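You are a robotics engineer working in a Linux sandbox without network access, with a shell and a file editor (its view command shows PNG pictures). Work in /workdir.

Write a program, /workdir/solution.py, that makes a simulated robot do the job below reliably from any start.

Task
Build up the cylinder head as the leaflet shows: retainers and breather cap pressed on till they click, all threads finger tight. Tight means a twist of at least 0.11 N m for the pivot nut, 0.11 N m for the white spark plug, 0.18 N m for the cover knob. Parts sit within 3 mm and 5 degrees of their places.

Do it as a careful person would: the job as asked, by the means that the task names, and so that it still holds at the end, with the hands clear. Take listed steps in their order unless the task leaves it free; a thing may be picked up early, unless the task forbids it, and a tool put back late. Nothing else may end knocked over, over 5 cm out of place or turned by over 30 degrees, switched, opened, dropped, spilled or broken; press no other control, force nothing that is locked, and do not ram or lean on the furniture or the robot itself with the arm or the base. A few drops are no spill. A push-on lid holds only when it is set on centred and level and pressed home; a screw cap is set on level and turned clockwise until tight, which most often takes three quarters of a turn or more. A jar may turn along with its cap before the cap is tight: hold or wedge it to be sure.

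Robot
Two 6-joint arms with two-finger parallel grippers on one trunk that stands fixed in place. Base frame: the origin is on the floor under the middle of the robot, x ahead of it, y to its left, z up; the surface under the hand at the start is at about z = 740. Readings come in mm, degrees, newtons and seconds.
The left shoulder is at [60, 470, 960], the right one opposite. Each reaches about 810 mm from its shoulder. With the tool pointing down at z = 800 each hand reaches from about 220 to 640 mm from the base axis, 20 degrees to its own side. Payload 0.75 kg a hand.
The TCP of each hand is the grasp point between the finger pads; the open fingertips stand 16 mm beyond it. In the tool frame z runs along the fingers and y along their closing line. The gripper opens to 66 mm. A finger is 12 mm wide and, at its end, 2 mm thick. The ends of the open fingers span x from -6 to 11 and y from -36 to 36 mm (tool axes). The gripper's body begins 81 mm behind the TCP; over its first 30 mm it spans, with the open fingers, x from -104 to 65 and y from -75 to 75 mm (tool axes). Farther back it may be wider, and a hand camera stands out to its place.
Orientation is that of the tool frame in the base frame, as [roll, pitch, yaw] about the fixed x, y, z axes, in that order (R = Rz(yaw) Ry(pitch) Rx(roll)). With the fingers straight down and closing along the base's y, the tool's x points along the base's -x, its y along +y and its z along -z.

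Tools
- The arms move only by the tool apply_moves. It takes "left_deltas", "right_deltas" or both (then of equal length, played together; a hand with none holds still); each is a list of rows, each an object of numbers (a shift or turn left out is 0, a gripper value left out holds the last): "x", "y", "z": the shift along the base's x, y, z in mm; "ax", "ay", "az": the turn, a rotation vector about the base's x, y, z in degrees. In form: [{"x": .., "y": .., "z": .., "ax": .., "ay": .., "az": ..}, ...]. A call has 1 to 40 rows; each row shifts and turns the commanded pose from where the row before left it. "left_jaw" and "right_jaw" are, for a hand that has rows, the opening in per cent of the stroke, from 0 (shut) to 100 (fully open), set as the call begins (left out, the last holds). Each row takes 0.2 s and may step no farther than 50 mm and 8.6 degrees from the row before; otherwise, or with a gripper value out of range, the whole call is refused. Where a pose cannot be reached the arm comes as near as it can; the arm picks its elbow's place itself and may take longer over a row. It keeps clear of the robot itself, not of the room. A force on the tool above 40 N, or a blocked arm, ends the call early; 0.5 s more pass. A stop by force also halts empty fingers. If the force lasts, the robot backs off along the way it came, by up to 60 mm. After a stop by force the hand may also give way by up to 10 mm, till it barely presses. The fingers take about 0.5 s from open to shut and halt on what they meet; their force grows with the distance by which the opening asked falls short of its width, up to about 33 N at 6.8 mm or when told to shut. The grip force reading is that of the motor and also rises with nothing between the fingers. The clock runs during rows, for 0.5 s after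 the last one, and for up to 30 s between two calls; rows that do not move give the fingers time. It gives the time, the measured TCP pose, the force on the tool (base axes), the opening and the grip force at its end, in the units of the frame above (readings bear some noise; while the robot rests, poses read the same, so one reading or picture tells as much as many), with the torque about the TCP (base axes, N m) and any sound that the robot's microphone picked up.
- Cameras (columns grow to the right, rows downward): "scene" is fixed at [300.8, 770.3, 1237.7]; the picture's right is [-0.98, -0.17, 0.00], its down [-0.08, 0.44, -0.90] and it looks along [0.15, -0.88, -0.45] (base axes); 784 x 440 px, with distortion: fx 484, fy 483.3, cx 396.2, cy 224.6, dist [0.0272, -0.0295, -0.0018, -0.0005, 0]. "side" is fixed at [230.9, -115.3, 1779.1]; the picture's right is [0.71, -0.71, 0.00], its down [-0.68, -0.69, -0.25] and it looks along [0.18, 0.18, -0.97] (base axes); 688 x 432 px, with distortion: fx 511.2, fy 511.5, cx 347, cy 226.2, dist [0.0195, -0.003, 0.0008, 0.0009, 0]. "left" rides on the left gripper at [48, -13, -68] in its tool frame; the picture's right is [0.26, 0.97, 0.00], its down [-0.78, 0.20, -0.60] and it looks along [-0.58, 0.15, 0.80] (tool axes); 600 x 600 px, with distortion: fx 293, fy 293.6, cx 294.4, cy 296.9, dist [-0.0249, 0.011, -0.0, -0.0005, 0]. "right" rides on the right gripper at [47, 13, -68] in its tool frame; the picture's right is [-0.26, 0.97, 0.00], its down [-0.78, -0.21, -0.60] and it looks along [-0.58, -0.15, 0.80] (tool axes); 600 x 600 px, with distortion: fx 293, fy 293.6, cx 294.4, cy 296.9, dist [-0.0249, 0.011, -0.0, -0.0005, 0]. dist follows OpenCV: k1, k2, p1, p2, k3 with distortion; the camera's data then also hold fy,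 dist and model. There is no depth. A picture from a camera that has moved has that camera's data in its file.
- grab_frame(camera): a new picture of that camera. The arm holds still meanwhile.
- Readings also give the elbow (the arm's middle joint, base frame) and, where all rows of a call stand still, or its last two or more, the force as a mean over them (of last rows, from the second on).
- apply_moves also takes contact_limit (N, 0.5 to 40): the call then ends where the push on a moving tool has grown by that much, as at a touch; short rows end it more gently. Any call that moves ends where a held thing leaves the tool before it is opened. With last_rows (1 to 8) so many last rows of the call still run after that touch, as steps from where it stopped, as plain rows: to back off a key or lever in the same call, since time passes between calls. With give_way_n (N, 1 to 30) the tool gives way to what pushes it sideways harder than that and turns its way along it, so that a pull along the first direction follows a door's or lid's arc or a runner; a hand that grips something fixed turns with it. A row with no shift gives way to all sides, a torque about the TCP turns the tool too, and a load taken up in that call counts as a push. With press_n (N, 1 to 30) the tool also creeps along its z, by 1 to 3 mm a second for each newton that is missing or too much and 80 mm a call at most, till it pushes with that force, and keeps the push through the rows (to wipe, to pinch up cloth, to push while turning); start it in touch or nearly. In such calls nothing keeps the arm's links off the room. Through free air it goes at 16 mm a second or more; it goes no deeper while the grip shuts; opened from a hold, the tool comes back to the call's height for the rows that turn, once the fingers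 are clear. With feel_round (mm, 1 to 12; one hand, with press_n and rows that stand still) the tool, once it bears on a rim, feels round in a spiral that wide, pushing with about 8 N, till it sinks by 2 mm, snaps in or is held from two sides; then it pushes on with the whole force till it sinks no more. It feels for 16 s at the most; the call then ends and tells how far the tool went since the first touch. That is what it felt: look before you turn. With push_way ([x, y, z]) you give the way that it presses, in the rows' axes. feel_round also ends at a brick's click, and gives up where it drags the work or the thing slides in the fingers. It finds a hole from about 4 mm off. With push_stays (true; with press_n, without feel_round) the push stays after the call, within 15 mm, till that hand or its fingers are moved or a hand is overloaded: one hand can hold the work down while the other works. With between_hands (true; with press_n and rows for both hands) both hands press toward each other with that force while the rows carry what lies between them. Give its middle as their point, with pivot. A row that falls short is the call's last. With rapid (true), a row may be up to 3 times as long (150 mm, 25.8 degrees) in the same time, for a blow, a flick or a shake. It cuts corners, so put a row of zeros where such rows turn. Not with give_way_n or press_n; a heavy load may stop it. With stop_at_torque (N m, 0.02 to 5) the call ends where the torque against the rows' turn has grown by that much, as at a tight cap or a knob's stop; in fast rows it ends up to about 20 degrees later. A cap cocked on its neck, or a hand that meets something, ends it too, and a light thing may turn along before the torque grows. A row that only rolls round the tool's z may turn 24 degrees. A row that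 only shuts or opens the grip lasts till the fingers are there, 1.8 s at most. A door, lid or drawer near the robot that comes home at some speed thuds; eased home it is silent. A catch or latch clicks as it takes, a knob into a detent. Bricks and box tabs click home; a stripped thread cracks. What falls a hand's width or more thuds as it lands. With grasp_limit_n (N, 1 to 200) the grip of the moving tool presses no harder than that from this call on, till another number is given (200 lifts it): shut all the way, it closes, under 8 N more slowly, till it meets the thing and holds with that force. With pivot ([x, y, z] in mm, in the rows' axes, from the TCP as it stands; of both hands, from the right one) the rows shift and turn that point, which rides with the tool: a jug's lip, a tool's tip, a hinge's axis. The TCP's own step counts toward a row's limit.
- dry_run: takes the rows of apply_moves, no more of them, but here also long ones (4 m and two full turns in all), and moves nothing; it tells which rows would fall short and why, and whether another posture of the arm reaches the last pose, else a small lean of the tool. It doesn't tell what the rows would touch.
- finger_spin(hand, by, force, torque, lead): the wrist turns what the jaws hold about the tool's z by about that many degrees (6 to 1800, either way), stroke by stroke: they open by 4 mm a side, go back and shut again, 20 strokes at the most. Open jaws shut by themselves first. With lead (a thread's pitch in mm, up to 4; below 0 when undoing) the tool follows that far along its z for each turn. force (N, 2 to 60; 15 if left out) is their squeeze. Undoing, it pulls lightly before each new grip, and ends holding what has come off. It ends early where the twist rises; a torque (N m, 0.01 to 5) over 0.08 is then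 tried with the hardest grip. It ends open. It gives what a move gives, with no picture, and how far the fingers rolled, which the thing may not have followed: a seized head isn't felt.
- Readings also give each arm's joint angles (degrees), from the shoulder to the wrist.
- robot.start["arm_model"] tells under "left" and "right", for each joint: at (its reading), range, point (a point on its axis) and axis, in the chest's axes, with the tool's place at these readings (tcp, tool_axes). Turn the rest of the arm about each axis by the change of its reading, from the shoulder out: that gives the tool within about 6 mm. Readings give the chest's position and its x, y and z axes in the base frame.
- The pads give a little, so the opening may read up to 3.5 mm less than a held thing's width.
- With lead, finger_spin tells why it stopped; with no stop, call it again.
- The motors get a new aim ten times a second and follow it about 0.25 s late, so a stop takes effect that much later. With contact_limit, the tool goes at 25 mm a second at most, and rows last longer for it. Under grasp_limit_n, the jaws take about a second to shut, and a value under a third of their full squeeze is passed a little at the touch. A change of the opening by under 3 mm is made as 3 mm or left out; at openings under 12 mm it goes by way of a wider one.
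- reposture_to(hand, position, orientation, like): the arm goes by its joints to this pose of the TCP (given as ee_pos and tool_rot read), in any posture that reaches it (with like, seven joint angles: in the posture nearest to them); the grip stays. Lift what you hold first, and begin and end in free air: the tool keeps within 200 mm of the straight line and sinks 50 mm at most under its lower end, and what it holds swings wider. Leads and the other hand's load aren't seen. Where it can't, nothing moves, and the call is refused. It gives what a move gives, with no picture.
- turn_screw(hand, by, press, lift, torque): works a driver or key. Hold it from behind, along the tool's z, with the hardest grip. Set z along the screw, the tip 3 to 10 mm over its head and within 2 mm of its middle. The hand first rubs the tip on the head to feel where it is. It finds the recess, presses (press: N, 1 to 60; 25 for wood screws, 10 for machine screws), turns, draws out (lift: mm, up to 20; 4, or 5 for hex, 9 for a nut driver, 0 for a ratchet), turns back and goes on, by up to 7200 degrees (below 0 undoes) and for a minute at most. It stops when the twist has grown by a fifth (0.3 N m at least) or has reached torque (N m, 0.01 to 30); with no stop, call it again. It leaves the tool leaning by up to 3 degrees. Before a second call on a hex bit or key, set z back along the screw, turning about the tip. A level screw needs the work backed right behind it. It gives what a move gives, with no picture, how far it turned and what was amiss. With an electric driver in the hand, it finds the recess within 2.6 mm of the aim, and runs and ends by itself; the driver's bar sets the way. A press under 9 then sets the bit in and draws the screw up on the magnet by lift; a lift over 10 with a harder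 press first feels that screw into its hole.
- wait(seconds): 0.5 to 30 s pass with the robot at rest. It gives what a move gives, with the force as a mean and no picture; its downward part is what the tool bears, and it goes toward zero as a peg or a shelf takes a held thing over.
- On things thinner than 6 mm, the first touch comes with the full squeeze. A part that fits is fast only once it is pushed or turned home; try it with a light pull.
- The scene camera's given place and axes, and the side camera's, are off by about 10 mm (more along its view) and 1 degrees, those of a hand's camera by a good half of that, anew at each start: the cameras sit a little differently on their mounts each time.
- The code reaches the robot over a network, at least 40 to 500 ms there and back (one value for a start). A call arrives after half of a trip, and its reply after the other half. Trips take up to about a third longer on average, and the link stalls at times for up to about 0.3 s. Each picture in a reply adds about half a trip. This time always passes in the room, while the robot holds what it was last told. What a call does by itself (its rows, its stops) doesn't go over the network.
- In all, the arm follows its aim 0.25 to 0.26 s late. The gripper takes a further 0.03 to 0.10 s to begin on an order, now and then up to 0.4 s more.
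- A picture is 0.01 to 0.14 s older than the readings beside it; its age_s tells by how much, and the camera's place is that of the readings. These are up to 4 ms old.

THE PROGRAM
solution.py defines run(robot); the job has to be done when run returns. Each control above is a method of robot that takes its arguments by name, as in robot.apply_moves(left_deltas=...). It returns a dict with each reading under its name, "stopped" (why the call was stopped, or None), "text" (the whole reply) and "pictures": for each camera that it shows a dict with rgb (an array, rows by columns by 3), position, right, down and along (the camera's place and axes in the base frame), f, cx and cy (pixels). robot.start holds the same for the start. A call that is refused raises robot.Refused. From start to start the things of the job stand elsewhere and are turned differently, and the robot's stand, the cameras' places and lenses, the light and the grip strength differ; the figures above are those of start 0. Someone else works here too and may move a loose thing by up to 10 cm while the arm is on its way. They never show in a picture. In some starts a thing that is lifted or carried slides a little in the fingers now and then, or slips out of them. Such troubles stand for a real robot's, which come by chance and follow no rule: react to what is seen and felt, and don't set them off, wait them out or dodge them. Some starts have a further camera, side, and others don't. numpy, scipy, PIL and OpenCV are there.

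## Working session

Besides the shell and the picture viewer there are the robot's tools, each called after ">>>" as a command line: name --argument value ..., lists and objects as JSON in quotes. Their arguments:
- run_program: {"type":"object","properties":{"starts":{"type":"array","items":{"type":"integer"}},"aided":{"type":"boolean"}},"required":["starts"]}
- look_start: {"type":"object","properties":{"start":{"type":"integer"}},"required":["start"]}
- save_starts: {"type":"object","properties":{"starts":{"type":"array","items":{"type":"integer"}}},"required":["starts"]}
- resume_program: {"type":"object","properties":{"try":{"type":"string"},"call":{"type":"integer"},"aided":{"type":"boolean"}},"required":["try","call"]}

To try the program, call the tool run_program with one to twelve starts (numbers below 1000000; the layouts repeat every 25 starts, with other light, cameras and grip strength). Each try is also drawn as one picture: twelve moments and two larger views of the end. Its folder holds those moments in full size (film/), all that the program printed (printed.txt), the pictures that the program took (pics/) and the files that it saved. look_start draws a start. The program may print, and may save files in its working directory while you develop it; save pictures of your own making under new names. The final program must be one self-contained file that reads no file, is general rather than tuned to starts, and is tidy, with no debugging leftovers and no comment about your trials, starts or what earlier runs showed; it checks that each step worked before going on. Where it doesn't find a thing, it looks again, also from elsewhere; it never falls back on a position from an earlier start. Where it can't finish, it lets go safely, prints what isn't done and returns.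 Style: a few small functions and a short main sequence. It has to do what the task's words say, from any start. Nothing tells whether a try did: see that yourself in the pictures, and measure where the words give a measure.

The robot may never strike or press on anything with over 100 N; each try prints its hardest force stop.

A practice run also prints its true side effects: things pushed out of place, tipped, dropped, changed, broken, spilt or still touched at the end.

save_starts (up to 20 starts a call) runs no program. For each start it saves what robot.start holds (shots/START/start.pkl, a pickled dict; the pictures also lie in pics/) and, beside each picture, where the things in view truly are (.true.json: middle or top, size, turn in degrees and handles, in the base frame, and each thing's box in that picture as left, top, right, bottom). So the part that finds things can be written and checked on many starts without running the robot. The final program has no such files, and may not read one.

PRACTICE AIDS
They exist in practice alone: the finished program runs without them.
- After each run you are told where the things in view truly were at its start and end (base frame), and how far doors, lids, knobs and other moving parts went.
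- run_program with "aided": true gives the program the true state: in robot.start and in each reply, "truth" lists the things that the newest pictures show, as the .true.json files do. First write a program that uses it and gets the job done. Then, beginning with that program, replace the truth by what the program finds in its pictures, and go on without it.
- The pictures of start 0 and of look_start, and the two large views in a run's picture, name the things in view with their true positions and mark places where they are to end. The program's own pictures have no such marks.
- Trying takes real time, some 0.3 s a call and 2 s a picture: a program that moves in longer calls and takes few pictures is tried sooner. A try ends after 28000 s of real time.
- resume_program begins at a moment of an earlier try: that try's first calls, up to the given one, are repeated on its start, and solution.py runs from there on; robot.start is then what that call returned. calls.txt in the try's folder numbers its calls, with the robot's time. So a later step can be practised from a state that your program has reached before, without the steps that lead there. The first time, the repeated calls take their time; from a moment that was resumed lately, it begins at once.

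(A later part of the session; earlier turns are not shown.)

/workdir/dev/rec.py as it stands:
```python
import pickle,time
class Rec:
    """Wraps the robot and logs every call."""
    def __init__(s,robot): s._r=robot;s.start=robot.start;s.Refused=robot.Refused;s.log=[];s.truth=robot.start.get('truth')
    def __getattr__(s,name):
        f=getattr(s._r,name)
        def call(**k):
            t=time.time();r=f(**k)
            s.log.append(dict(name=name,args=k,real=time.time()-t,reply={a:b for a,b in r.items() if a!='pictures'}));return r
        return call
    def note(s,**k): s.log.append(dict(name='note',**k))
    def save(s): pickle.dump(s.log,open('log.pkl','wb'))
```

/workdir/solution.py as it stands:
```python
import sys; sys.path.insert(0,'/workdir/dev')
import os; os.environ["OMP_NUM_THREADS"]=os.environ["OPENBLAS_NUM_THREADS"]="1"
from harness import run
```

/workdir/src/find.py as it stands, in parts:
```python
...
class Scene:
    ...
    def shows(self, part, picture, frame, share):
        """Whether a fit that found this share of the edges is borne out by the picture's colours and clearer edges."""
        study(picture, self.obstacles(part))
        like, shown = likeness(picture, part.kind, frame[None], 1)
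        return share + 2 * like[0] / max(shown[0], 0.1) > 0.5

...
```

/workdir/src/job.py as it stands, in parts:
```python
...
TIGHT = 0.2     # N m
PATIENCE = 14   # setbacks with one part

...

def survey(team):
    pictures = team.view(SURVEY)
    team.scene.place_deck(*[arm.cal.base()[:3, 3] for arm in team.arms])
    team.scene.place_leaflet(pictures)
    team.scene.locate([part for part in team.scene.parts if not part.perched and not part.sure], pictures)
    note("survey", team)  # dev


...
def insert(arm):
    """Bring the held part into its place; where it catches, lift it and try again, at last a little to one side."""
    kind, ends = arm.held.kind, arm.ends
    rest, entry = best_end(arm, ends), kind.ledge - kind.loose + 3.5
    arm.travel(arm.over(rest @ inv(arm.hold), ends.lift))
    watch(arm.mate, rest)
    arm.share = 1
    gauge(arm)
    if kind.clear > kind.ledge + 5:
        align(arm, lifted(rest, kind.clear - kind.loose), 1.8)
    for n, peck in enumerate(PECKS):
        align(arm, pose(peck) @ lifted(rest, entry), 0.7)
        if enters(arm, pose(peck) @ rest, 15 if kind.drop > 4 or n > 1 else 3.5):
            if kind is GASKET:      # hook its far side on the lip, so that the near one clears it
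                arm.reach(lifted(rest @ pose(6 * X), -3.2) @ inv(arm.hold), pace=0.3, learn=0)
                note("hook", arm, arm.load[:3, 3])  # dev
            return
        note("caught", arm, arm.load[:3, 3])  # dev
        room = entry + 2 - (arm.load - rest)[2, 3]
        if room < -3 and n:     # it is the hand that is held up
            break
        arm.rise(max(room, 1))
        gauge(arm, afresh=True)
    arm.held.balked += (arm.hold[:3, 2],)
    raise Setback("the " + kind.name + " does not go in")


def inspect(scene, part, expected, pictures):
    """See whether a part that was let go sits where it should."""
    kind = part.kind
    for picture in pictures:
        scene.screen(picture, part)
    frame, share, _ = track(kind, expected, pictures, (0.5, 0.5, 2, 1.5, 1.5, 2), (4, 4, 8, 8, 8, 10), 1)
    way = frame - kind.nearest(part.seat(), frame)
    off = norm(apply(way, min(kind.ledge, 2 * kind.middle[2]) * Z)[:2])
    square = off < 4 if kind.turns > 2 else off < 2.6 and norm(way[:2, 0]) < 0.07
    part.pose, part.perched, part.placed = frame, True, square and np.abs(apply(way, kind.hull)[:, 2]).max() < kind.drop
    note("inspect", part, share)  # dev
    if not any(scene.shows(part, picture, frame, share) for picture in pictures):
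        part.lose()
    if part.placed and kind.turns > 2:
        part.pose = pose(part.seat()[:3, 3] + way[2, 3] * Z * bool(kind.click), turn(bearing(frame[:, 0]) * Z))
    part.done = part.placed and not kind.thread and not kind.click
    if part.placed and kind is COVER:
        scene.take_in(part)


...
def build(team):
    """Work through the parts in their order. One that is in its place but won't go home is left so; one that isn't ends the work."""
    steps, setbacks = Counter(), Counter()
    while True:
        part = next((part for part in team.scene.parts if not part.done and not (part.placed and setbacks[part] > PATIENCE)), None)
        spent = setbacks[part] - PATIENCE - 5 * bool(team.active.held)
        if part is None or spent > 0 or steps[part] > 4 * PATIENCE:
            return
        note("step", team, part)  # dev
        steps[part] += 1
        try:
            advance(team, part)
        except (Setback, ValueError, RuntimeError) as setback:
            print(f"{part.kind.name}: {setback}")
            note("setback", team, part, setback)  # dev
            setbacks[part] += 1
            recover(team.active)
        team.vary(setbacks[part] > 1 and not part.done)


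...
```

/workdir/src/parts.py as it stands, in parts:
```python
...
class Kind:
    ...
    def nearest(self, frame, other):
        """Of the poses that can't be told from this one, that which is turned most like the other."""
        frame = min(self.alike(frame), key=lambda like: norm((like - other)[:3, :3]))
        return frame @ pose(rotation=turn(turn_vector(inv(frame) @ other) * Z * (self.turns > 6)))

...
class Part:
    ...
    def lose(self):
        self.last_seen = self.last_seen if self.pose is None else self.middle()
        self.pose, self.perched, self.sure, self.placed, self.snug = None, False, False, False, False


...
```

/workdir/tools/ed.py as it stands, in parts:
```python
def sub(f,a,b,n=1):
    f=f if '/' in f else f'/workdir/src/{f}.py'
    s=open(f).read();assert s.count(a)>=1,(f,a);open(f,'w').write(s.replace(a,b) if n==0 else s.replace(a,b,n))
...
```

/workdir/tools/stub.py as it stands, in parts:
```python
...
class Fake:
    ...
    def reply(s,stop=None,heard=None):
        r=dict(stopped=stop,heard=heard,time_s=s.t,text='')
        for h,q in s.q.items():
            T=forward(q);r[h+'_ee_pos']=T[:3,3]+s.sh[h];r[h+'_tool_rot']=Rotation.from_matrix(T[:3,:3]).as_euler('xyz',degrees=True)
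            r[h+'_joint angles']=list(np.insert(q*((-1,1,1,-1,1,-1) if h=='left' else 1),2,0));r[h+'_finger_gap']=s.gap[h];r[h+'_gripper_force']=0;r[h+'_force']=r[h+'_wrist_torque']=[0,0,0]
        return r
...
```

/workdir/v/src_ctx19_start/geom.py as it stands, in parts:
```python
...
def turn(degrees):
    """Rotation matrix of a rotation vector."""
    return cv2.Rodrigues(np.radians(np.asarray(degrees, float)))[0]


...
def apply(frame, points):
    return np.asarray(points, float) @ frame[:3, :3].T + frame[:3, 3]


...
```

```bash
cd /workdir && grep -n "last_seen" src/*.py; cat src/arm.py
```

```text
src/find.py:418:        self.refuted.append((part.kind, part.last_seen))
src/find.py:425:        self.locate([part, *rivals], pictures, part.last_seen[:2], (reach, reach), hints, least=0.12 if floor_height(part.last_seen) >= 0 else 0.07)
src/job.py:89:    middle = part.last_seen
src/job.py:94:        part.last_seen = middle
src/job.py:99:        part.last_seen = None
src/parts.py:110:    last_seen: np.ndarray = None
src/parts.py:138:        self.last_seen = self.last_seen if self.pose is None else self.middle()
from find import *

# ---------------------------------------------------------------- moving and looking

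SLACK = np.array([0.22, 0.6, 0.42, 0.08, 0.05, 0.17])
STIFFNESS = np.array([43, 265, 227, 10, 37, 10])
JOG = np.array([0, 0, 0, 0, 0, 3])  # a brief roll makes the arm take up the smallest of steps
PAD = np.array([3.5, 0, 10])
STRETCHED = 22  # degrees of the elbow


class Setback(Exception):
    """A step went otherwise than planned."""


def sag(q):
    return np.array([0, -norm(forward(q)[:2, 3]) / 445, -0.6 * np.sin(np.radians(q[1] + q[2])), 0, 0, 0])


def slab(profile, half_width):
    return np.array([(x, y, z) for x, z in profile for y in (-half_width, half_width)], float)


HOUSING = Shape([slab([(-19, -81), (19, -81), (-19, -106), (19, -106)], 76),
                 slab([(19, -84), (54, -81), (65, -92), (54, -103), (19, -100)], 26),
                 slab([(-32, -100), (32, -100), (-32, -225), (32, -225)], 32),
                 slab([(-32, -122), (-102, -104), (-120, -132), (-32, -160)], 27)], step=9)
BODY = np.vstack([HOUSING.corners, HOUSING.rows[:, :3], HOUSING.skin[HOUSING.skin[:, 5] > -0.5, :3]])
FINGER_RINGS = np.array([fingers(0, length)[0][4:] for length in (0, 0.15, 0.3, 0.5, 0.75, 1, 1.3, 1.6, 1.9, 2.2)])
FINGER = np.vstack([*FINGER_RINGS, *(FINGER_RINGS + np.roll(FINGER_RINGS, 1, 1)) / 2])


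def finger_points(gap):
    """Points all over both fingers, tips first, for one gap or for each of several."""
    one = FINGER + np.multiply.outer(gap, [Y / 2])
    return np.stack([one, one * (1, -1, 1)], -2).reshape(*np.shape(gap), -1, 3)


def away(tool):
    """The steepest way up that passes between the fingers."""
    return unit(Z - tool[2, 1] * tool[:3, 1])


def raised(q, rise):
    """Joints with the wrist that much higher, and drawn in where the reach ends."""
    tool = forward(q)
    wrist = tool[:3, 3] - HAND * tool[:3, 2] + rise * Z
    out = norm(wrist[:2])
    wrist[:2] *= min(out - 0.25 * rise, np.sqrt(max(590 ** 2 - wrist[2] ** 2, 0))) / out
    high = inverse(pose(wrist + HAND * tool[:3, 2], tool[:3, :3]))
    return np.r_[high[:3], q[3], np.clip(q[4] + (q - high)[1:3].sum() * (abs(q[3]) < 45), *LIMITS[4]), q[5]]


def rows_needed(first, last):
    """How many even steps of the joints keep each step of the tool within a row's limits."""
    marks = [forward(q) for q in np.linspace(first, last, 7)]
    ways = [inv(a) @ b for a, b in zip(marks, marks[1:])]
    return max(np.abs(last - first).sum() / 14, *(6 * max(norm(way[:3, 3]) / 38, norm(turn_vector(way)) / 6.8) for way in ways))


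class Arm:
    """One arm and its camera. Poses are in the work frame; `hold` is that of the held part in the tool's."""

    def __init__(self, robot, side):
        self.robot, self.side, start = robot, side, robot.start
        self.shoulder = np.round(np.add(start["chest position"], start["arm_model"][side]["point"][1]))
        self.held, self.parked, self.clicks, self.whim, self.sight = None, False, 0, np.zeros(6), 1
        self.read(start)
        self.aim, self.bias, self.command = self.q, np.zeros(6), None
        self.mount = inv(pose(self.shoulder) @ forward(self.q)) @ Picture(start["pictures"][side]).pose

    def set_out(self, work, scene, mate):
        self.scene, self.mate, self.cal = scene, mate, Calibration(pose(-self.shoulder) @ work, self.mount)
        self.anchor()

    def read(self, reply):
        roll, pitch, yaw = reply[self.side + "_tool_rot"]
        q = inverse(pose(reply[self.side + "_ee_pos"] - self.shoulder, turn(yaw * Z) @ turn(pitch * Y) @ turn(roll * X)))
        told = np.array(reply[self.side + "_joint angles"])[[0, 1, 3, 4, 5, 6]]
        told = told * ((-1, 1, 1, -1, 1, -1) if self.side == "left" else 1)
        self.q = told if np.abs(q - told).max() > 0.5 else q
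        self.gap, self.reply = reply[self.side + "_finger_gap"], reply
        self.listen(reply)

    def listen(self, reply):
        heard = str(reply.get("heard"))
        self.clicks += heard.count("snap") + heard.count("click") - heard.count("pop")

    @property
    def tool(self):
        return self.cal.tool(self.q)

    @property
    def load(self):
        """The pose of the held part."""
        return self.tool @ self.hold

    def bodies(self):
        """The corners of the fingers, the pieces of the hand and the forearm."""
        tool, upper = self.tool, self.cal.base() @ pose(rotation=turn(self.q[0] * Z) @ turn((self.q[1] + BEND) * Y))
        forearm = np.vstack([post(38, -38, 38, sides=6) + end for end in (apply(upper, UPPER * Z), apply(tool, -HAND * Z))])
        return [apply(tool, corners) for corners in (*fingers(self.gap, 2.2, 0.5), *HOUSING.bodies)] + [forearm]

    def joints(self, tools):
        """The readings at which the tool truly has these poses."""
        return inverse(inv(self.cal.base()) @ tools) - self.cal.offset()

    def spare(self, tools):
        """How much farther than to these poses the arm could stretch."""
        return UPPER + FORE - norm(tools[:, :3, 3] - HAND * tools[:, :3, 2] - self.cal.base()[:3, 3], axis=1)

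    def call(self, name, **arguments):
        try:
            self.read(getattr(self.robot, name)(**arguments))
        except self.robot.Refused as refusal:
            raise Setback(str(refusal)) from None
        return self.reply["stopped"]

    def anchor(self):
        """Moves are relative to a commanded pose that no reading shows; this sets it to a known one."""
        self.aim, self.command = self.q, forward(self.q + sag(self.q) + self.bias)
        turns = Rotation.from_matrix(self.command[:3, :3]).as_euler("xyz", degrees=True)
        self.call("reposture_to", hand=self.side, position=list(self.command[:3, 3] + self.shoulder),
                  orientation=list(turns), like=self.reply[self.side + "_joint angles"])

    def move(self, path, pace=1.0, pause=0, rest=1, jaw=None, push=np.zeros(6), learn=0.4, **options):
        """Run through joint targets, leading each joint by its friction's slack, and at last by `push`.

        The share `learn` of what the joints then fall short is put down to sag and not to a touch.
        """
        start, here, aims = self.q, self.q, [self.aim]
        for n, q in enumerate(path):
            q = q + push * (n == len(path) - 1)
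            first, last = aims[-1], q + np.sign(q - here) * (np.abs(q - here) > 0.04) * SLACK
            count = int(rows_needed(first, last) / pace) + 1
            aims += [first + (last - first) * (k + 1) / count for k in range(count)]
            here = q
        if len(path) and np.abs(aims[-1] - aims[-2]).max() < 2 and learn:
            aims.insert(-1, aims[-1] + JOG)
        poses = [self.command] + [forward(q + sag(q) + self.bias) for q in aims[1:]]
        steps = [np.r_[(b - a)[:3, 3], turn_vector(b @ inv(a))] for a, b in zip(poses, poses[1:])]
        rows = [{}] * pause + [dict(zip(("x", "y", "z", "ax", "ay", "az"), map(float, row))) for row in steps] + [{}] * rest
        if jaw is not None:
            options[self.side + "_jaw"] = float(np.clip(100 * jaw / STROKE, 0, 100))
        if pace > 1:
            options["rapid"] = True
        for k in range(0, len(rows), 40):
            if stop := self.call("apply_moves", **{self.side + "_deltas": rows[k:k + 40]}, **options):
                self.anchor()
                raise Setback(stop)
        self.aim, self.command = aims[-1], poses[-1]
        stirred = np.where(np.abs(self.q - start) > 0.05, 1, 0.5)
        self.bias = np.clip(self.bias + learn * stirred * np.clip(here - self.q, -1, 1), -1, 1)

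    def grip(self, gap):
        self.move([], rest=3, jaw=gap, learn=0)

    def relax(self):
        """Stop pressing on whatever the hand touches."""
        if (np.abs(self.aim - self.q) - SLACK).max() > 0.3:
            self.move([self.q], learn=0)

    def lean_on(self, force, point):
        """How far each joint must be aimed beyond its place for a point of the tool to push with this force."""
        here = apply(self.tool, point)
        levers = [(apply(self.cal.tool(self.q + np.degrees(1e-3) * e), point) - here) for e in np.eye(6)]
        return np.degrees(np.array(levers) @ force / STIFFNESS)

    def steer(self, goal, point=PAD, leeway=1.0):
        """Joint targets that bring a point of the tool to its place, sparing the large, sticky joints."""
        def miss(q):
            tool = self.cal.tool(q)
            return np.r_[apply(tool, point) - apply(goal, point), turn_vector(tool @ inv(goal))] / (0.2, 0.2, leeway / 2, 0.6, 0.6, 0.6)

        exact, options = self.through([goal], point)[0], []
        rate = np.transpose([(miss(exact + 0.1 * e) - miss(exact)) * 10 for e in np.eye(6)])
        for large in itertools.product((False, True), repeat=3):
            free = np.r_[large, True, True, True]
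            q = np.where(free, exact, self.q)
            q[free] -= np.linalg.solve(rate[:, free].T @ rate[:, free] + np.eye(free.sum()) / 4, rate[:, free].T @ rate @ (q - exact))
            options.append((norm(rate @ (q - exact)) ** 2 + free @ (5, 2, 8, 0, 0, 0), q))
        return min(options, key=lambda option: option[0])[1]

    def through(self, tools, point=PAD):
        """Joint targets for these poses; where a joint ends or would swing round, the tool leans a little about the point."""
        def miss(q):
            now = self.cal.tool(q)
            return np.r_[apply(now - tool, point), turn_vector(now @ inv(tool)), (q - path[-1]) / 25]

        path = [self.q.clip(*LIMITS.T)]
        for tool, q in zip(tools, self.joints(np.array(tools))):
            if not allowed(q) or np.abs(q - path[-1]).max() > 50:
                q = least_squares(miss, path[-1], bounds=LIMITS.T, max_nfev=30).x
                if norm(miss(q)[:6]) > 6:
                    raise Setback("a pose is out of reach")
            path.append(q)
        return np.array(path[1:])

    def line(self, goal):
        """Joint targets along the straight way to a pose."""
        start = self.tool
        shift, spin = (goal - start)[:3, 3], turn_vector(goal @ inv(start))
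        count = int(max(norm(shift) / 20, norm(spin) / 6)) + 1
        return self.through([pose(start[:3, 3] + t * shift, turn(t * spin) @ start[:3, :3]) for t in np.arange(1, count + 1) / count])

    def reach(self, goal, point=PAD, leeway=1.0, **options):
        """Go straight to a pose, with care for where that point of the tool ends."""
        self.move([*self.line(goal)[:-1], self.steer(goal, point, leeway)], **options)

    def over(self, tool, height, way=Z):
        """Joints for a pose that far over this one; drawn in where the arm would be stretched, since it swings there."""
        q = self.joints(lifted(tool, height, way))
        return q if allowed(q) and q[2] > STRETCHED else raised(self.joints(tool), height)

    def rise(self, height):
        """Up from the work, making sure that the hand does get there."""
        goal = lifted(self.tool, height, Z if self.held else away(self.tool))
        for _ in range(3):
            self.move(self.line(goal) if allowed(self.joints(goal)) else [raised(self.q, height)], learn=0.6)
            if (goal - self.tool)[2, 3] < 8:
                return
        raise Setback("the hand does not come free")

    def travel(self, goal, jaw=None):
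        """Go to joint angles by the lowest way that keeps clear of the room and of the other arm."""
        goal, points = goal.clip(*LIMITS.T), np.vstack([BODY, finger_points(self.gap if jaw is None else jaw)])
        if self.held:
            points = np.vstack([points, apply(self.hold, np.vstack([self.held.kind.hull, self.held.kind.hull[::4] * Z]))])
        solids = self.scene.obstacles(self.held) + [faces(body) for body in self.mate.bodies()]

        def room(q):
            return depth_outside(solids, apply(self.cal.tool(q), points)).min()

        for caution in (1, 0.4, 0.1):
            if room(self.q) < 5 / caution:
                self.rise(40)
            need = caution * max(1, min(22, room(self.q) - 3, room(goal) - 3))
            for up, down in sorted(itertools.product((0, 40, 80, 130, 190, 260), repeat=2), key=sum):
                path = [raised(self.q, up)] * (up > 0) + [raised(goal, down)] * (down > 0) + [goal]
                legs = zip([self.q] + path, path)
                if all(room(a + t * (b - a)) > need for a, b in legs for t in np.linspace(1, 0, int(np.abs(b - a).max() / 2) + 2)):
                    return self.move(path, pause=3 * (jaw is not None and abs(jaw - self.gap) > 3), jaw=jaw, rest=2, learn=0.2)
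        raise Setback("there is no free way")

    def park(self):
        self.travel(np.array([-10 * np.sign(self.shoulder[1]), -25, 125, 0, 70, 0]))
        self.parked = True

    def wake(self):
        self.cal.loosen(2 * self.parked)
        self.parked = False

    def snap(self):
        reply = self.robot.grab_frame(camera=self.side)
        picture = Picture(reply["pictures"][self.side])
        self.listen(reply)
        q = inverse(pose(-self.shoulder) @ picture.pose @ inv(self.mount))
        if np.abs(q - self.q).max() < 20:
            self.q = q
        self.cal.travel(self.q)
        return picture

    def orient(self, picture):
        """Correct the calibration from the fixtures in a picture; where they fit poorly, the board may have shifted."""
        def frame_of(state):
            return inv(self.cal.tool(self.q, state) @ self.cal.seat(state))

        loose = copy.copy(self.cal)
        self.cal.loosen(0.1)
        share = self.cal.learn(picture, self.scene.fixtures, frame_of)
        if share < np.clip(self.sight - 0.08, 0.5, 0.65):
            loose.loosen(8)
            if (other := loose.learn(picture, self.scene.fixtures, frame_of)) > max(0.62, share + 0.1):
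                self.cal, share = loose, other
        self.sight = picture.share = share

    def frame(self, picture):
        """Note in a picture where the camera and the hands are."""
        if self.held:
            self.held.pose = self.load
        bodies = self.bodies()[:2] + ([] if self.mate.parked else self.mate.bodies())
        picture.pose, picture.hands = self.tool @ self.cal.seat(), [faces(body) for body in bodies]

    def look(self, part=None, fit_fingers=False):
        """A picture for seeing that part; its pose is fitted to the fixtures in it."""
        picture = self.snap()
        if fit_fingers:
            self.cal.learn(picture, finger_outline(self.gap), lambda state: inv(self.cal.seat(state)), 0.82)
        self.frame(picture)
        picture.blind = moved(picture.hands + self.scene.part_solids(), inv(picture.pose))
        self.orient(picture)
        self.frame(picture)
        self.scene.screen(picture, part)
        note("look", self, picture, part)  # dev
        return picture

    def looks(self, part):
        """That picture, and the other hand's too if it is watching."""
        pictures = [arm.look(part) for arm in (self, self.mate) if not arm.parked]
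        return pictures[:1] + [picture for picture in pictures[1:] if picture.share > 0.5]
```

```bash
cd /workdir && cat /tmp/stub.out; tail -n 3 /tmp/stub/x_start25/log.txt /tmp/stub/x_start40/log.txt; cat tools/ed.py; ls runs | tail -12; grep -n "getcwd\|start" dev/rec.py | head
```

```text
==> /tmp/stub/x_start25/log.txt <==
937 == gasket#11 placed=False t=1496 real=124 cpu=105
945   shove [-32.3 -26.1 100.1] roll -43.4 F [0, 0, 0] T [0, 0, 0] gap 0   [-1.  0.  0.] 6.79
947 == gasket#11 placed=False t=1508 real=124 cpu=105

==> /tmp/stub/x_start40/log.txt <==
142   draw [ 10.4 -31.7 139. ] roll 80.3 F [0, 0, 0] T [0, 0, 0] gap 8   [ -7.6 -11.8  -0. ]
143   draw [  2.9 -43.6 139. ] roll 80.5 F [0, 0, 0] T [0, 0, 0] gap 8   [-15.1 -23.6  -0. ]
146   drawn [-15.1 -23.6   0. ] 0.0
def sub(f,a,b,n=1):
    f=f if '/' in f else f'/workdir/src/{f}.py'
    s=open(f).read();assert s.count(a)>=1,(f,a);open(f,'w').write(s.replace(a,b) if n==0 else s.replace(a,b,n))
def redef(f,name,text):
    """replace a top-level def or a method by name"""
    import re
    f=f if '/' in f else f'/workdir/src/{f}.py'
    L=open(f).read().split('\n');i=next(k for k,l in enumerate(L) if re.match(rf'\s*(def|class) {name}\b',l));ind=len(L[i])-len(L[i].lstrip())
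    j=next((k for k in range(i+1,len(L)) if L[k].strip() and len(L[k])-len(L[k].lstrip())<=ind),len(L))
    while not L[j-1].strip(): j-=1
    if not text:
        while j<len(L) and not L[j].strip(): j+=1
    open(f,'w').write('\n'.join(L[:i]+(text.strip('\n').split('\n') if text else [])+L[j:]))
028_start149
029_start152
029_start154
029_start155
029_start159
029_start160
029_start161
029_start163
029_start165
029_start168
029_start171
stub40
4:    def __init__(s,robot): s._r=robot;s.start=robot.start;s.Refused=robot.Refused;s.log=[];s.truth=robot.start.get('truth')
```

```bash
cd /workdir && sed -n 395,444p src/find.py; python3 tools/lv.py 029_start154 0 2000 | grep -n "inspect\|SETBACK\|search\|== " | cut -c1-220 | sed -n 10,60p
```

```text
            hide(picture, self.part_solids())
            self.screen(picture, None)
        for group in self.GROUPS:
            wanted, leads = Counter(part.kind for part in parts if part.kind in group), []
            for kind, count in wanted.items():
                places = sightings(pictures, kind, middle, reach)[:2 if hints else 4 + count]
                leads += self.leads(kind, pictures, [*hints, *places], least)
            for score, kind, frame in allot(leads, wanted):
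                part = next(part for part in parts if part.kind is kind and part.pose is None)
                part.pose = kind.nearest(frame, np.eye(4)) if kind.sided else frame
                part.score = score  # dev
                for picture in pictures:
                    hide(picture, part.solids())

    def shows(self, part, picture, frame, share):
        """Whether a fit that found this share of the edges is borne out by the picture's colours and clearer edges."""
        study(picture, self.obstacles(part))
        like, shown = likeness(picture, part.kind, frame[None], 1)
        return share + 2 * like[0] / max(shown[0], 0.1) > 0.5

    def refute(self, part):
        """What was taken for this part may be something else."""
        part.lose()
        self.refuted.append((part.kind, part.last_seen))

    def relocate(self, part, pictures, reach, hints=()):
        """Look for a part round where it was last seen, minding that a lookalike may be what lies there."""
        part.lose()
        rivals = {other: other.pose for other in self.parts
                  if other.kind is self.LOOKALIKES.get(part.kind) and not other.perched and not other.sure}
        self.locate([part, *rivals], pictures, part.last_seen[:2], (reach, reach), hints, least=0.12 if floor_height(part.last_seen) >= 0 else 0.07)
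        for other, former in rivals.items():
            other.pose = other.pose if part.pose is None and other.pose is not None else former

    def confirm(self, part, picture):
        """Check in a close picture that the part lies where and how it was believed to."""
        kind, former = part.kind, part.pose
        if part.perched or part.sure:
            sink, rock = (0.3, 1) if part.perched else (0.1, 0.3)
            part.pose, share, _ = track(kind, former, [picture], (1, 1, sink, rock, rock, 3), (5, 5, 12 * sink, 8 * rock, 8 * rock, 15))
            if not self.shows(part, picture, part.pose, share):
                self.refute(part)
        else:
            self.relocate(part, [picture], 20 + kind.size / 2, [part.middle()[:2]])
            part.sure = part.pose is not None and norm(turn_vector(inv(former) @ kind.nearest(part.pose, former))) < 35
            if not part.sure:
                part.lose()
            elif kind.sided:
                part.pose = kind.nearest(part.pose, former)
        return part.pose is not None
81:142 == retainer#2 placed=True t=260 real=804 cpu=122
84:156 == retainer#3 placed=False t=281 real=851 cpu=124
88:160 !! SETBACK retainer the spring retainer is not under the hand F [-10.3, -9.7, 2.5] T [-0.12, 0.07, 0.11] gap 28.7
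89:162 == retainer#3 placed=False t=296 real=883 cpu=132
93:168 !! SETBACK retainer the spring retainer is not under the hand F [2.4, 1.6, 1.2] T [-0.1, 0.09, -0.01] gap 28.7
94:169 == retainer#3 placed=False t=308 real=917 cpu=139
98:175 !! SETBACK retainer the spring retainer is not under the hand F [-10.9, -9.3, 1.5] T [0.07, 0.02, -0.1] gap 28.7
99:176 == retainer#3 placed=False t=321 real=948 cpu=146
106:185 == retainer#3 placed=False t=335 real=987 cpu=153
112:209 inspect 0.92 True [ -4.2 -19.9 119.3] tilt 0.4 yaw 16 |true [ -4.3 -19.8 123. ] err [ 0. -0.1 -0.4] yaw 172 tilt 0
113:209 == retainer#3 placed=True t=361 real=1097 cpu=162
115:220 == rod#4 placed=False t=380 real=1148 cpu=164
120:231 == rod#4 placed=False t=393 real=1180 cpu=167
123:237 !! SETBACK rod stopped in row 1 (right hand): the held thing left the tool; the commanded pose is now the measured one F [0.0, -0.1, -1.0] T [0.11, -0.04, 0.05] gap 0
124:238 == rod#4 placed=False t=408 real=1212 cpu=171
125:239 == rod#4 placed=False t=409 real=1214 cpu=171
126:246 inspect 0.54 False [36.6 18.6 27. ] tilt 8.4 yaw 0 |true [ 3.6 110.6 15. ] err [ 26.1 -91.3 58.5] yaw 120 tilt 88
127:246 == rod#4 placed=False t=436 real=1266 cpu=179
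133:252 !! SETBACK rod the push rod is not under the hand F [7.8, 5.4, 0.5] T [-0.06, 0.1, 0.05] gap 18.5
134:254 == rod#4 placed=False t=463 real=1308 cpu=187
135:261 inspect 0.58 False [37.3 25.9 41. ] tilt 14.2 yaw -1 |true [ 3.6 110.6 15. ] err [ 23. -89. 71.6] yaw 120 tilt 88
136:261 == rod#4 placed=False t=487 real=1354 cpu=195
142:270 !! SETBACK rod the fingers did not close on the push rod F [-2.9, -0.6, 2.7] T [0.0, -0.08, 0.0] gap 12.5
143:273 == rod#4 placed=False t=507 real=1400 cpu=201
144:281 inspect 0.63 False [34.4 37.8 54.6] tilt 16.8 yaw -1 |true [ 4.6 110.7 15. ] err [ 19.1 -81.3 84.6] yaw 120 tilt 88
145:281 == rod#4 placed=False t=532 real=1449 cpu=207
147:283 !! SETBACK rod the push rod does not lie as was thought F [5.5, 5.0, -0.3] T [-0.09, 0.09, -0.05] gap 65.3
148:285 == rod#4 placed=False t=543 real=1469 cpu=211
149:291 inspect 0.71 False [29.4 25.6 43. ] tilt 8.8 yaw -0 |true [ 4.6 110.7 15. ] err [ 18.3 -88.4 74.5] yaw 120 tilt 88
150:291 == rod#4 placed=False t=565 real=1507 cpu=217
154:300 !! SETBACK rod the fingers did not close on the push rod F [4.8, 4.1, 0.4] T [-0.28, 0.27, 0.05] gap 12.2
155:302 == rod#4 placed=False t=581 real=1550 cpu=220
156:309 inspect 0.68 False [36.7 19.3 39.8] tilt 13.3 yaw 0 |true [ 4.6 110.7 15. ] err [ 21.3 -90.2 70.6] yaw 120 tilt 88
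157:309 == rod#4 placed=False t=603 real=1595 cpu=228
161:318 !! SETBACK rod the fingers did not close on the push rod F [-1.9, 0.6, 3.0] T [0.21, -0.12, -0.2] gap 12.2
162:320 == rod#4 placed=False t=620 real=1646 cpu=231
163:327 inspect 0.74 False [34.8 9.8 39. ] tilt 14.2 yaw 1 |true [ 4.6 110.7 15. ] err [ 21.2 -93.8 69.6] yaw 120 tilt 88
164:327 == rod#4 placed=False t=642 real=1680 cpu=237
168:339 !! SETBACK rod stopped in row 2 (right hand): the force on the tool passed its limit at 55 N (the readings are from after the F [0.7, 3.7, 12.5] T [-0.29, 0.17, -0.21
169:340 == rod#4 placed=False t=658 real=1724 cpu=241
170:346 inspect 0.53 False [39.1 6.1 55.8] tilt 18.1 yaw 1 |true [ 3.6 110.6 15. ] err [ 23. -96.8 85.5] yaw 121 tilt 88
171:352 search
173:352 == rod#4 placed=False t=697 real=1785 cpu=249
180:365 == rod#4 placed=False t=713 real=1815 cpu=252
192:395 inspect 0.87 True [42.1 21. 37.2] tilt 1.3 yaw -74 |true [41.6 20. 85. ] err [ 0.5 -0.1 -0.8] yaw 144 tilt 180
193:395 == rod#5 placed=False t=746 real=1914 cpu=260
198:407 == rod#5 placed=False t=769 real=1956 cpu=264
208:439 inspect 0.86 True [ 41.9 -20. 36.8] tilt 0.5 yaw -0 |true [ 42.2 -20.3 85. ] err [-0.2 -0.1 -1.2] yaw -25 tilt 0
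209:439 == arm#6 placed=False t=799 real=2050 cpu=274
214:449 == arm#6 placed=False t=821 real=2086 cpu=280
220:472 inspect 0.93 True [ 18.2 20. 129.2] tilt 2.2 yaw 2 |true [ 19.4 19.9 135. ] err [ 0.8 -0.1 0.9] yaw -6 tilt 0
```

```bash
cd /workdir && python3 - <<'E'
import sys; sys.path.insert(0,'tools')
from ed import *
sub('job','''    if not any(scene.shows(part, picture, frame, share) for picture in pictures):
        part.lose()
    if part.placed and kind.turns > 2:''','''    stray = frame - kind.nearest(expected, frame)
    adrift = kind.slender and (norm(apply(stray, kind.ledge * Z)[:2]) > 5 or stray[2, 3] < -2 * kind.drop)
    if adrift or not any(scene.shows(part, picture, frame, share) for picture in pictures):
        part.lose()
    if part.placed and kind.turns > 2:''')
sub('job','''        part.last_seen = None
        survey(team)''','''        survey(team)''')
sub('job','PATIENCE = 14   # setbacks with one part','PATIENCE = 18   # setbacks with one part\nSHIFT = 3600    # seconds after which nothing new is begun')
sub('job','''        spent = setbacks[part] - PATIENCE - 5 * bool(team.active.held)
        if part is None or spent > 0 or steps[part] > 4 * PATIENCE:''','''        spent = setbacks[part] - PATIENCE - 5 * bool(team.active.held)
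        late = team.active.reply["time_s"] > SHIFT and not team.active.held
        if part is None or late or spent > 0 or steps[part] > 4 * PATIENCE:''')
sub('job','''    for n, peck in enumerate(PECKS):''','''    for n, peck in enumerate(PECKS @ turn(45 * (arm.tries - 1) * Z) * (0.5 + 0.5 * arm.tries)):''')
E
grep -n "time_s" tools/stub.py; cat /tmp/stub.out
```

```text
16:        r=dict(stopped=stop,heard=heard,time_s=s.t,text='')
```

```bash
cd /workdir && sleep 100; cat /tmp/stub.out; cat tools/build.py; python3 tools/build.py && python3 -c "
import sys,time; sys.path.insert(0,'v'); t=time.time(); import final; print('ok',time.time()-t)"
```

```text
"""build.py [out]: concatenate the modules into one self-contained file"""
import re,sys
HEAD='''"""Builds up the cylinder head, part by part in the leaflet's order.

The arms' readings are rough, so every step is steered by the hand cameras: known shapes are fitted to the
pictures' edges, the board and the head to place the camera, and the parts to take them and put them in.
Lengths are in mm, angles in degrees.
"""

'''
out=HEAD
for n,m in enumerate('geom sight world kin parts find arm plan job'.split()):
    lines=[l for l in open(f'/workdir/src/{m}.py').read().splitlines() if not l.endswith('# dev') and not re.match(r'from \w+ import \*$',l)]
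    out+='\n'.join(lines).strip('\n')+'\n\n\n'
out=re.sub(r'\n{4,}','\n\n\n',out).rstrip('\n')+'\n'
compile(out,'solution.py','exec');assert 'note(' not in out and 'HOOK' not in out
open(sys.argv[1] if len(sys.argv)>1 else '/workdir/v/final.py','w').write(out);print(len(out.splitlines()),'lines',len(out),'bytes')
2399 lines 121855 bytes
ok 1.4943993091583252
```

```bash
cd /workdir && cat src/plan.py; cat /tmp/stub.out
```

```text
from arm import *

# ---------------------------------------------------------------- choosing grips

HOVER, STEEPEST = 50, 56
AWKWARD = 50    # cost of a grasp from which it is worth moving the board
RISKY = 150     # cost of a pose that leaves no margin
ASTRAY = 43     # how far from its place the board may be left
# The tool's pose in the part's frame as the fingers come, and when they have squared the part up.
Grasp = namedtuple("Grasp", "tool hold width gap fee")
Ends = namedtuple("Ends", "poses fees lift lean final turning", defaults=[False])     # where a part may be let go
Plan = namedtuple("Plan", "cost arm start grasp ends", defaults=(np.inf, None, None, None, None))


def leaning(frame, lean, spot=PAD):
    """The tool pointing down a frame's z, with a spot of it at the origin; a positive lean lowers the camera."""
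    return frame @ pose(rotation=turn(-lean * Y) @ DOWN) @ pose(-spot)


def spun(frame, count=24):
    """A pose turned step by step clockwise round its z."""
    return np.array([frame @ pose(rotation=turn(-360 * k / count * Z)) for k in range(count)])


def span(kind, tools, margin):
    """How wide the fingers must be, at each of these poses in the part's frame, to keep a margin from it."""
    skin = kind.shape.skin[:, :3]
    x, y, z = apply_each(inv(tools), np.vstack([skin[::1 + len(skin) // 700], kind.hull])).transpose(2, 0, 1)
    back = (15 - z).clip(0)
    swept = (z < 15 + margin) & (x > -1.3 - 0.36 * back - margin) & (x < 8.4 + 0.19 * back + margin) & (np.abs(y) < 45)
    return 2 * (np.where(swept, np.abs(y) - 0.1 * back, 0).max(1) + margin)


@cache
def grasps(kind, askew=False):
    """The ways to take a part in which both fingers bite, and touch it only where they should; as one Grasp of arrays."""
    leans = np.array([leaning(np.eye(4), lean, PAD + back * Z) for back in (0, 2.2, 4.5) for lean in range(-180, 180, 9)])
    slants = (0, 10, -10, 20, -20, 32, -32, 46, -46, 60, -60)
    skews = list(itertools.product(slants[:5], [0], slants) if kind.turns < 3 else itertools.product(slants, [0], [0]))
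    found = []
    for grip in kind.grips:
        holds = grip.frame @ leans
        snug = np.flatnonzero(span(kind, holds, 0) < grip.width + 4)
        pads = np.array([[(x, side * (grip.width / 2 - 3), z) for x in (0, 3.5, 7) for z in (13.8, 11)] for side in (1, -1)])
        for skew in skews if askew else skews[:1]:
            tools = grip.frame @ pose(rotation=turn(skew)) @ leans[snug]
            bite = np.max([depth_outside(kind.shape.solids, apply_each(tools, pad)).min(1) for pad in pads], 0)
            gaps = span(kind, tools, 1.5).clip(grip.width + 3)
            fees = grip.fee + 50 * np.tanh(norm(skew) / 45) ** 2 + abs(skew[0]) / 3 + np.take((0, 3, 9), snug // 40) + 12 * (bite + 1).clip(0)
            for k, more in itertools.product(np.flatnonzero((bite < 0.3) & (gaps < STROKE - 4)), (9, 4)):
                found.append((tools[k], holds[snug[k]], grip.width, min(gaps[k] + more, STROKE), fees[k]))
    return Grasp(*map(np.array, zip(*found)))


def strain(arm, tools, lift=HOVER, lean=STEEPEST):
    """How awkward each pose is for the arm, which should be able to rise from it and should lean no farther than that."""
    costs, tilt = np.full(len(tools), np.inf), angle(tools[:, :3, 2], -Z)
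    k = np.flatnonzero((tilt < lean + 9.5) & (arm.spare(tools) > -14))
    if len(k):
        q, high = arm.joints(np.vstack([tools[k], lifted(tools[k], lift)])).reshape(2, -1, 6)
        costs[k] = RISKY * ~(allowed(q, 5) & allowed(high, 3) & (tilt[k] < lean + 0.5))
        costs[k] += (np.maximum(50 - np.minimum(q, high + 6)[:, 2], 0) / 12) ** 2 + (q[:, 3] / 70) ** 2 + (26 / q[:, 4]) ** 4 + (q[:, 5] / 130) ** 4
        overhead = angle(tools[k, :3, :3] @ (PAD - arm.mount[:3, 3]), -Z)
        costs[k] += 25 * (tools[k, 2, :3] @ arm.mount[:3, 2] > 0.15)    # the camera would see no fixtures
        costs[k] += (tilt[k] / 22) ** 2 + 3 * np.exp(-(overhead / 15) ** 2) + np.abs(q - arm.q).sum(1) / 150 + 6 * np.sin(q @ arm.whim) ** 2
        costs[k[~allowed(q, 1) | (np.abs(q - high).max(1) > 50)]] = np.inf
    return costs


def cramp(relief, tools, gaps):
    """How near the hand comes to things on its way down to each of these poses."""
    points, ways = apply_each(tools, finger_points(gaps)), unit(Z - tools[:, 2, 1:2] * tools[:, :3, 1])[:, None]
    body = np.minimum(relief.room(apply_each(tools, BODY)), relief.room(apply_each(tools, HOUSING.corners) + HOVER * ways))
    touch = relief.room(points)
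    finger = np.min([relief.room(points + height * ways) for height in (6, 15, 40)], 0)
    cost = 40 / body.clip(1) ** 1.4 + 8 / finger.clip(0.5) + 20 * (0.4 - touch).clip(0) + RISKY * (touch < -1.5)
    return np.where((body >= 3) & (touch >= -3) & (finger >= 0) & (points[..., 2] > floor_height(points)).all(1), cost, np.inf)


def cheapest(arm, relief, tools, gap, fees=0, lift=HOVER, lean=STEEPEST, limit=np.inf):
    """The cost and the number of the best of these poses of the tool, if that is under the limit."""
    costs, best = fees + strain(arm, tools, lift, lean), (limit, None)
    for batch in np.array_split(np.argsort(costs), range(20, len(costs), 200)):
        batch = batch[costs[batch] + 1.5 < best[0]]
        if not len(batch):
            break
        best = min(best, *zip(costs[batch] + cramp(relief, tools[batch], gap), batch), key=lambda found: found[0])
    return best if best[1] is not None else (np.inf, None)


def giving(arm, relief, ends, hold, width, limit=np.inf):
    """The cost and the number of the best end; a part that gets a first turn there should go on through the next three.

    Some reach is to be left over, since a part seldom sits in the fingers quite as planned.
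    """
    tools = ends.poses @ hold
    fees = ends.fees
    if ends.final:
        jammed = relief.room(apply_each(tools, finger_points(width - 1))) < -2
        fees = fees + RISKY * jammed + 20 * np.exp(-arm.spare(lifted(tools, ends.lift)).clip(0) / 14)
    if ends.turning:
        fees = fees + np.minimum(sum(np.roll(strain(arm, tools, 0), -k) for k in (1, 2, 3)) / 6, RISKY)
    return cheapest(arm, relief, tools, width + 5, fees, ends.lift, ends.lean, limit)


def takings(arm, relief, part, grasp):
    """The cost, the part's pose and the grasp's number for each way in which the arm can take it, the cheap ones first."""
    starts, count = part.kind.alike(part.pose, in_use=True), len(grasp.fee)
    tools = (starts[:, None] @ grasp.tool).reshape(-1, 4, 4)
    costs, ready = strain(arm, tools) + np.tile(grasp.fee, len(starts)), []
    order = np.argsort(costs)[:np.isfinite(costs).sum()]
    for n in range(0, len(order), 400):
        batch, bound = order[n:n + 400], costs[order[n + 400]] + 1.5 if n + 400 < len(order) else np.inf
        ready = sorted([*ready, *zip(costs[batch] + cramp(relief, tools[batch], grasp.gap[batch % count]), batch)])
        yield from ((cost, starts[k // count], k % count) for cost, k in ready if cost < bound)
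        ready = [(cost, k) for cost, k in ready if bound <= cost < np.inf]


def goal_ends(part):
    """The poses from which a part settles into its place."""
    kind = part.kind
    poses = spun(part.seat(), 24 if kind.turns > 2 else kind.turns)
    if kind is GASKET:      # no finger fits between it and the lip, so its far side is set down and the near one let fall
        poses = poses @ pose(Z - 1.5 * X) @ about(-44 * X, -11 * Y)
    return Ends(poses, np.zeros(1), kind.clear + 15 - kind.loose, kind.lean, True, kind is NUT)


def free_spots(arms, relief, kind):
    """A few bare spots of the board: those that suit both arms, and those that suit each."""
    spots = np.mgrid[-160:101:10, -335:336:10, 0:1].reshape(3, -1).T * 1.0
    taken = relief.tops[1].reshape(relief.SIZE) > 0.5
    room = cv2.distanceTransform(np.uint8(~taken), cv2.DIST_L2, 5)[tuple(relief.cells(spots).T)] * relief.CELL
    free = (room > kind.breadth / 2 + 20) & (np.abs(spots[:, :2] - BOARD_MIDDLE) < np.divide(BOARD_SIZE, 2) - 15 - kind.size / 6).all(1)
    spots, crowding = spots[free, :2], np.maximum(kind.size / 2 + 35 - room[free], 0)
    reach = [np.abs(norm(spots - arm.cal.base()[:2, 3], axis=1) - 430) + 2 * crowding for arm in arms]
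    chosen = []
    for cost, count in zip([np.max(reach, 0), *reach], (4, 6, 8)):
        for spot in spots[np.argsort(cost)]:
            if len(chosen) < count and all(norm(spot - other) > 50 for other in chosen):
                chosen.append(spot)
    return chosen


def aside_ends(arms, scene, part):
    """The poses in which a part may be set aside, each with the cost of bringing it from there to its place."""
    kind, relief, goal = part.kind, scene.relief(part), goal_ends(part)
    rests = [rest for rest in kind.rests if angle(rest[:, 2], Z) < 130 and (rest is kind.rests[0] or angle(part.pose[:3, 2], Z) > 55)]
    stands = [(spot, turn(yaw * Z), rest) for spot in free_spots(arms, scene.relief(), kind) for yaw in range(0, 360, 30) for rest in rests]
    hulls = [apply(resting(kind, spot[None], (yaw @ rest)[None])[0][0], kind.hull) for spot, yaw, rest in stands]
    stands = [stand for stand, hull in zip(stands, hulls) if hull[:, 2].min() < 1 and relief.room(hull + 9 * Z) >= 4.5]
    if not stands:
        raise Setback("there is no free spot on the board")
    spots, yaws, rests = map(np.array, zip(*stands))

    def poses(tilt):
        frames = resting(kind, spots, yaws @ turn(tilt) @ rests)[0]
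        return (frames[:, None] @ kind.alike(np.eye(4), in_use=True)).reshape(-1, 4, 4)

    settled, onward, plain = poses(0 * X), 100 + angle(rests[:, :, 2], Z), grasps(kind)
    for arm, (_, hold, width, gap, fee) in itertools.product(arms, list(zip(*plain))[::2]):
        cost = fee + giving(arm, relief, goal, hold, width)[0]
        if cost < RISKY:
            tools = settled @ hold
            low = apply_each(tools, np.vstack([finger_points(gap)[:8], HOUSING.corners - 5 * Z]))[..., 2].min(1) < 0.3
            costs = cost + np.where(low, np.inf, strain(arm, tools)).reshape(len(spots), -1)
            if len(k := np.flatnonzero(costs.min(1) < onward)):
                best = tools.reshape(len(spots), -1, 4, 4)[k, costs[k].argmin(1)]
                onward[k] = np.minimum(onward[k], costs[k].min(1) + cramp(relief, best, gap) - 3)
    tilts = np.unique([share * kind.topple * axis for share in (-1, -0.5, 0, 0.5, 1) for axis in (X, 1.5 * Y * (kind is ROCKER))], axis=0)
    unsteady = np.where((rests == kind.rests[0]).all((1, 2)), 1 / 4, 5)
    fees = [np.repeat(onward + unsteady * norm(tilt), len(settled) // len(spots)) for tilt in tilts]
    return Ends(np.vstack([poses(tilt) for tilt in tilts]), np.concatenate(fees) + 14 + 15 * part.detours, 45, STEEPEST, False)


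def plain_ends(arm, scene):
    """The poses of the held part with the hand upright over a bare spot, as low as it can go."""
    kind = arm.held.kind
    height = np.vstack([finger_points(arm.gap), apply(arm.hold, kind.hull)])[:, 2].max() + 1.5
    tools = [spun(pose((*spot, height))) @ pose(rotation=DOWN) for spot in free_spots([arm], scene.relief(arm.held), kind)]
    return Ends(np.reshape(tools, (-1, 4, 4)) @ arm.hold, 0, 45, STEEPEST, False)


def transfer(arms, scene, part, ends, grasp, best=Plan()):
    """The best plan for taking the part to one of the ends."""
    before, after = scene.relief(), scene.relief(part)
    grasp = grasp._replace(fee=grasp.fee + sum(12 * ends.final * (angle(grasp.hold[:, 2, :3], axis) < 13) for axis in part.balked))
    for arm in arms:
        tried = set()
        for cost, start, k in takings(arm, before, part, grasp):
            if cost + ends.fees.min() + 1.5 >= best.cost or len(tried) > 150:
                break
            if grasp.hold[k].tobytes() not in tried:
                tried.add(grasp.hold[k].tobytes())
                cost += giving(arm, after, ends, grasp.hold[k], grasp.width[k], best.cost - cost)[0]
                best = Plan(cost, arm, start, Grasp(*[column[k] for column in grasp]), ends) if cost < best.cost else best
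    return best


def choose(arms, scene, part):
    """Straight to its place if that goes well, or else by way of a spot on the board."""
    plan = transfer(arms, scene, part, goal_ends(part), grasps(part.kind))
    if plan.cost > 32:
        plan = transfer(arms, scene, part, goal_ends(part), grasps(part.kind, True), plan)
        with suppress(Setback):
            plan = transfer(arms, scene, part, aside_ends(arms, scene, part), grasps(part.kind, True), plan)
    if plan.arm is None:
        scene.refute(part)
        raise Setback("no hand can take the " + part.kind.name)
    return plan


def approach(arms, relief, tools, gap, fees=0):
    """The better arm for these poses of the tool, and its best one."""
    cost, k, arm = min(((*cheapest(arm, relief, tools, gap, fees, lift=40), arm) for arm in arms), key=lambda found: found[0])
    return (arm, tools[k]) if cost < np.inf else (None, None)


def stations(arm, point, distances, leans, aside):
    """Poses of the tool that have a point in view, that far aside of the picture's middle; and where the camera then is from there."""
    spots = [apply(arm.mount, distance * unit((0, -aside, 1))) * (1, 0, 1) for distance in distances]
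    tools = np.vstack([leaning(spun(pose(point)), lean, spot) for spot in spots for lean in leans])
    return tools, apply_each(tools, arm.mount[None, :3, 3])[:, 0] - point


def screened(solids, point, eyes):
    return np.any([behind(solid, point, eyes) for solid in solids], 0)


def vantage(arms, scene, point, distance, side=None):
    """An arm and a pose from which its camera has a good view of a point, past the fingers, and from that side if one is given."""
    tools, sights = stations(arms[0], point, [distance], (0, 12, 24, 36), 0.36)
    fees = 20 * screened(scene.obstacles(), point + 12 * Z, point + sights) + (0 if side is None else (angle(sights, side) / 12) ** 2)
    return approach(arms, scene.relief(), tools, STROKE, fees)


def outlook(arm, rest):
    """A pose from which the idle arm sees the other's load come down to its rest: from another side, and well clear of it."""
    worker, part = arm.mate, arm.mate.held
    entry = lifted(rest, part.kind.ledge - part.kind.loose)
    point, hand = apply(entry, part.kind.middle), worker.bodies()
    tools, sights = stations(arm, point, (185, 230, 285), (12, 27, 42), 0.2)
    swept = [faces(np.vstack([body + (rest - worker.load)[:3, 3], body + 35 * Z])) for body in hand]
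    clear = depth_outside(swept, apply_each(tools, np.vstack([BODY, finger_points(STROKE)]))).min(1) > 25
    clear &= angle(sights * (1, 1, 0), (arm.cal.base()[:3, 3] - point) * (1, 1, 0)) < 80
    screens = [faces(body + (entry - worker.load)[:3, 3]) for body in hand] + arm.scene.obstacles(part)
    probes = apply(entry, part.kind.hull[::len(part.kind.hull) // 15])
    fees = 30 * np.mean([screened(screens, probe, point + sights) for probe in probes], 0) + norm(sights, axis=1) / 15
    eye, level = (worker.tool @ worker.mount - worker.load)[:3, 3] - part.kind.middle, (1, 1, not part.kind.slender)
    fees += (14 + 12 * part.kind.slender) * (unit(sights * level) @ unit(eye * level)) ** 2 + 10 * unit(sights)[:, 2] ** 2
    _, k = cheapest(arm, arm.scene.relief(part), tools, STROKE, np.where(clear, fees, np.inf), lift=20, lean=70, limit=RISKY)
    return None if k is None else tools[k]


def stroke(arms, scene, part):
    """An arm, and poses of its tool in the part's frame that turn it clockwise as far as goes well."""
    (_, height, width), relief, options = part.kind.thread, scene.relief(part), [(np.inf, None, None)]
    for arm, lean in itertools.product(arms, range(0, 37, 6)):
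        tools = leaning(spun(pose(height * Z)), lean)
        placed = pose(part.goal[:3, 3], part.pose[:3, :3]) @ tools
        q = arm.joints(placed)
        costs = strain(arm, placed, 15) + cramp(relief, placed, 1.16 * width + 7) + lean / 6 + ((45 - q[:, 2]).clip(0) / 5) ** 2
        for first, count in itertools.product(range(24), (4, 8, 12, 16)):
            span = (first + np.arange(count + 1)) % 24
            if np.abs(np.diff(q[span], axis=0)).max() < 40:
                options.append((costs[span].mean() + 40 / count, arm, tools[span]))
    cost, arm, tools = min(options, key=lambda option: option[0])
    if arm is None:
        raise Setback("no hand can turn the " + part.kind.name)
    return arm, tools


def hardship(arms, scene, part, shift=np.zeros(3)):
    """The cost of taking a part when its turn comes, were the board shifted by that much."""
    arms, scene, n = [copy.copy(arm) for arm in arms], copy.copy(scene), scene.parts.index(part)
    scene.parts = [copy.copy(other) for other in scene.parts]
    for earlier in scene.parts[:n]:
        earlier.pose = earlier.goal
    scene.follow(pose(shift))
    for arm in arms:
        arm.cal = copy.copy(arm.cal)
        arm.cal.follow(pose(shift))
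    relief, cost = scene.relief(), 4 * AWKWARD
    for askew, arm in itertools.product((False, True), arms):
        if cost > AWKWARD / 2:
            cost = min(cost, next(takings(arm, relief, scene.parts[n], grasps(part.kind, askew)), [cost])[0])
    return cost


def handle(arm, scene, shift):
    """The cost and pose of the hand's best hold on the head for shifting it, the width there, and the tight part it holds, if any."""
    rockers, nuts = ([part for part in scene.parts if part.kind is kind] for kind in (ROCKER, NUT))
    spots = [(nut.goal[:3, 3] + (0.5 + 6 * rocker.placed) * Z, 8, None) for rocker, nut in zip(rockers, nuts) if not nut.placed]
    tight = [part for part in scene.parts if part.kind.thread and part.done]
    spots = spots or [((part.goal @ part.kind.grips[0].frame)[:3, 3], part.kind.grips[0].width, part) for part in tight[-1:]]
    skews, relief, options = np.arange(-30, 31, 10), scene.relief(), [(np.inf, None, None, None)]
    for spot, width, part in spots:
        tools = np.array([leaning(pose(spot, turn((bearing(shift) + side + skew) * Z)), lean)
                          for skew in skews for side in (90, -90) for lean in range(-45, 46, 9)])
        fees = np.repeat((skews / 10) ** 2, len(tools) // len(skews)) + strain(arm, pose(shift + 15 * unit(shift)) @ tools, 40)
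        cost, k = cheapest(arm, relief, tools, width + 14, fees, lift=40, limit=RISKY)
        options += [(cost, tools[k], width, part)] if k is not None else []
    return min(options, key=lambda option: option[0])


def best_draw(arms, scene, parts):
    """An arm and a shift of the board by which these parts, the first above all, get easier to take, or the board nearer its place.

    An arm is strong enough only toward its shoulder and away from it. The arm is None if no shift helps.
    """
    options = [(None, np.zeros(3))]
    for arm, swing in itertools.product(arms, (0, 12, -10)):
        way = turn(swing * Z) @ unit((arm.cal.base()[:3, 3] - 18 * X) * (1, 1, 0))
        for shift in np.outer((28, 40, 60, 85, 110, 145, -25, -45, -70, -110), way):
            board, stray = plate(BOARD_SIZE, 0, 0, BOARD_MIDDLE) + shift, shift - scene.home[:3, 3]
            if stray[0] < 5 and stray[1] > min(-32, stray[0] / 2 - 10) and norm(stray) < 160 and depth_outside([faces(scene.deck)], board).min() > -25:
                options.append((arm, shift))
    best = np.inf, None, None
    for arm, shift in options:
        stray = norm(shift - scene.home[:3, 3])
        cost = stray / (8 if parts else 2) + 50 * (stray > ASTRAY) + (5 + handle(arm, scene, shift)[0] / 4 if arm else 0)
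        for part in parts:
            if cost < best[0]:
                cost += hardship(arms, scene, part, shift) * (1 if part is parts[0] else 0.6)
        if cost < best[0]:
            best = cost, arm, shift
    return best[1:]
```

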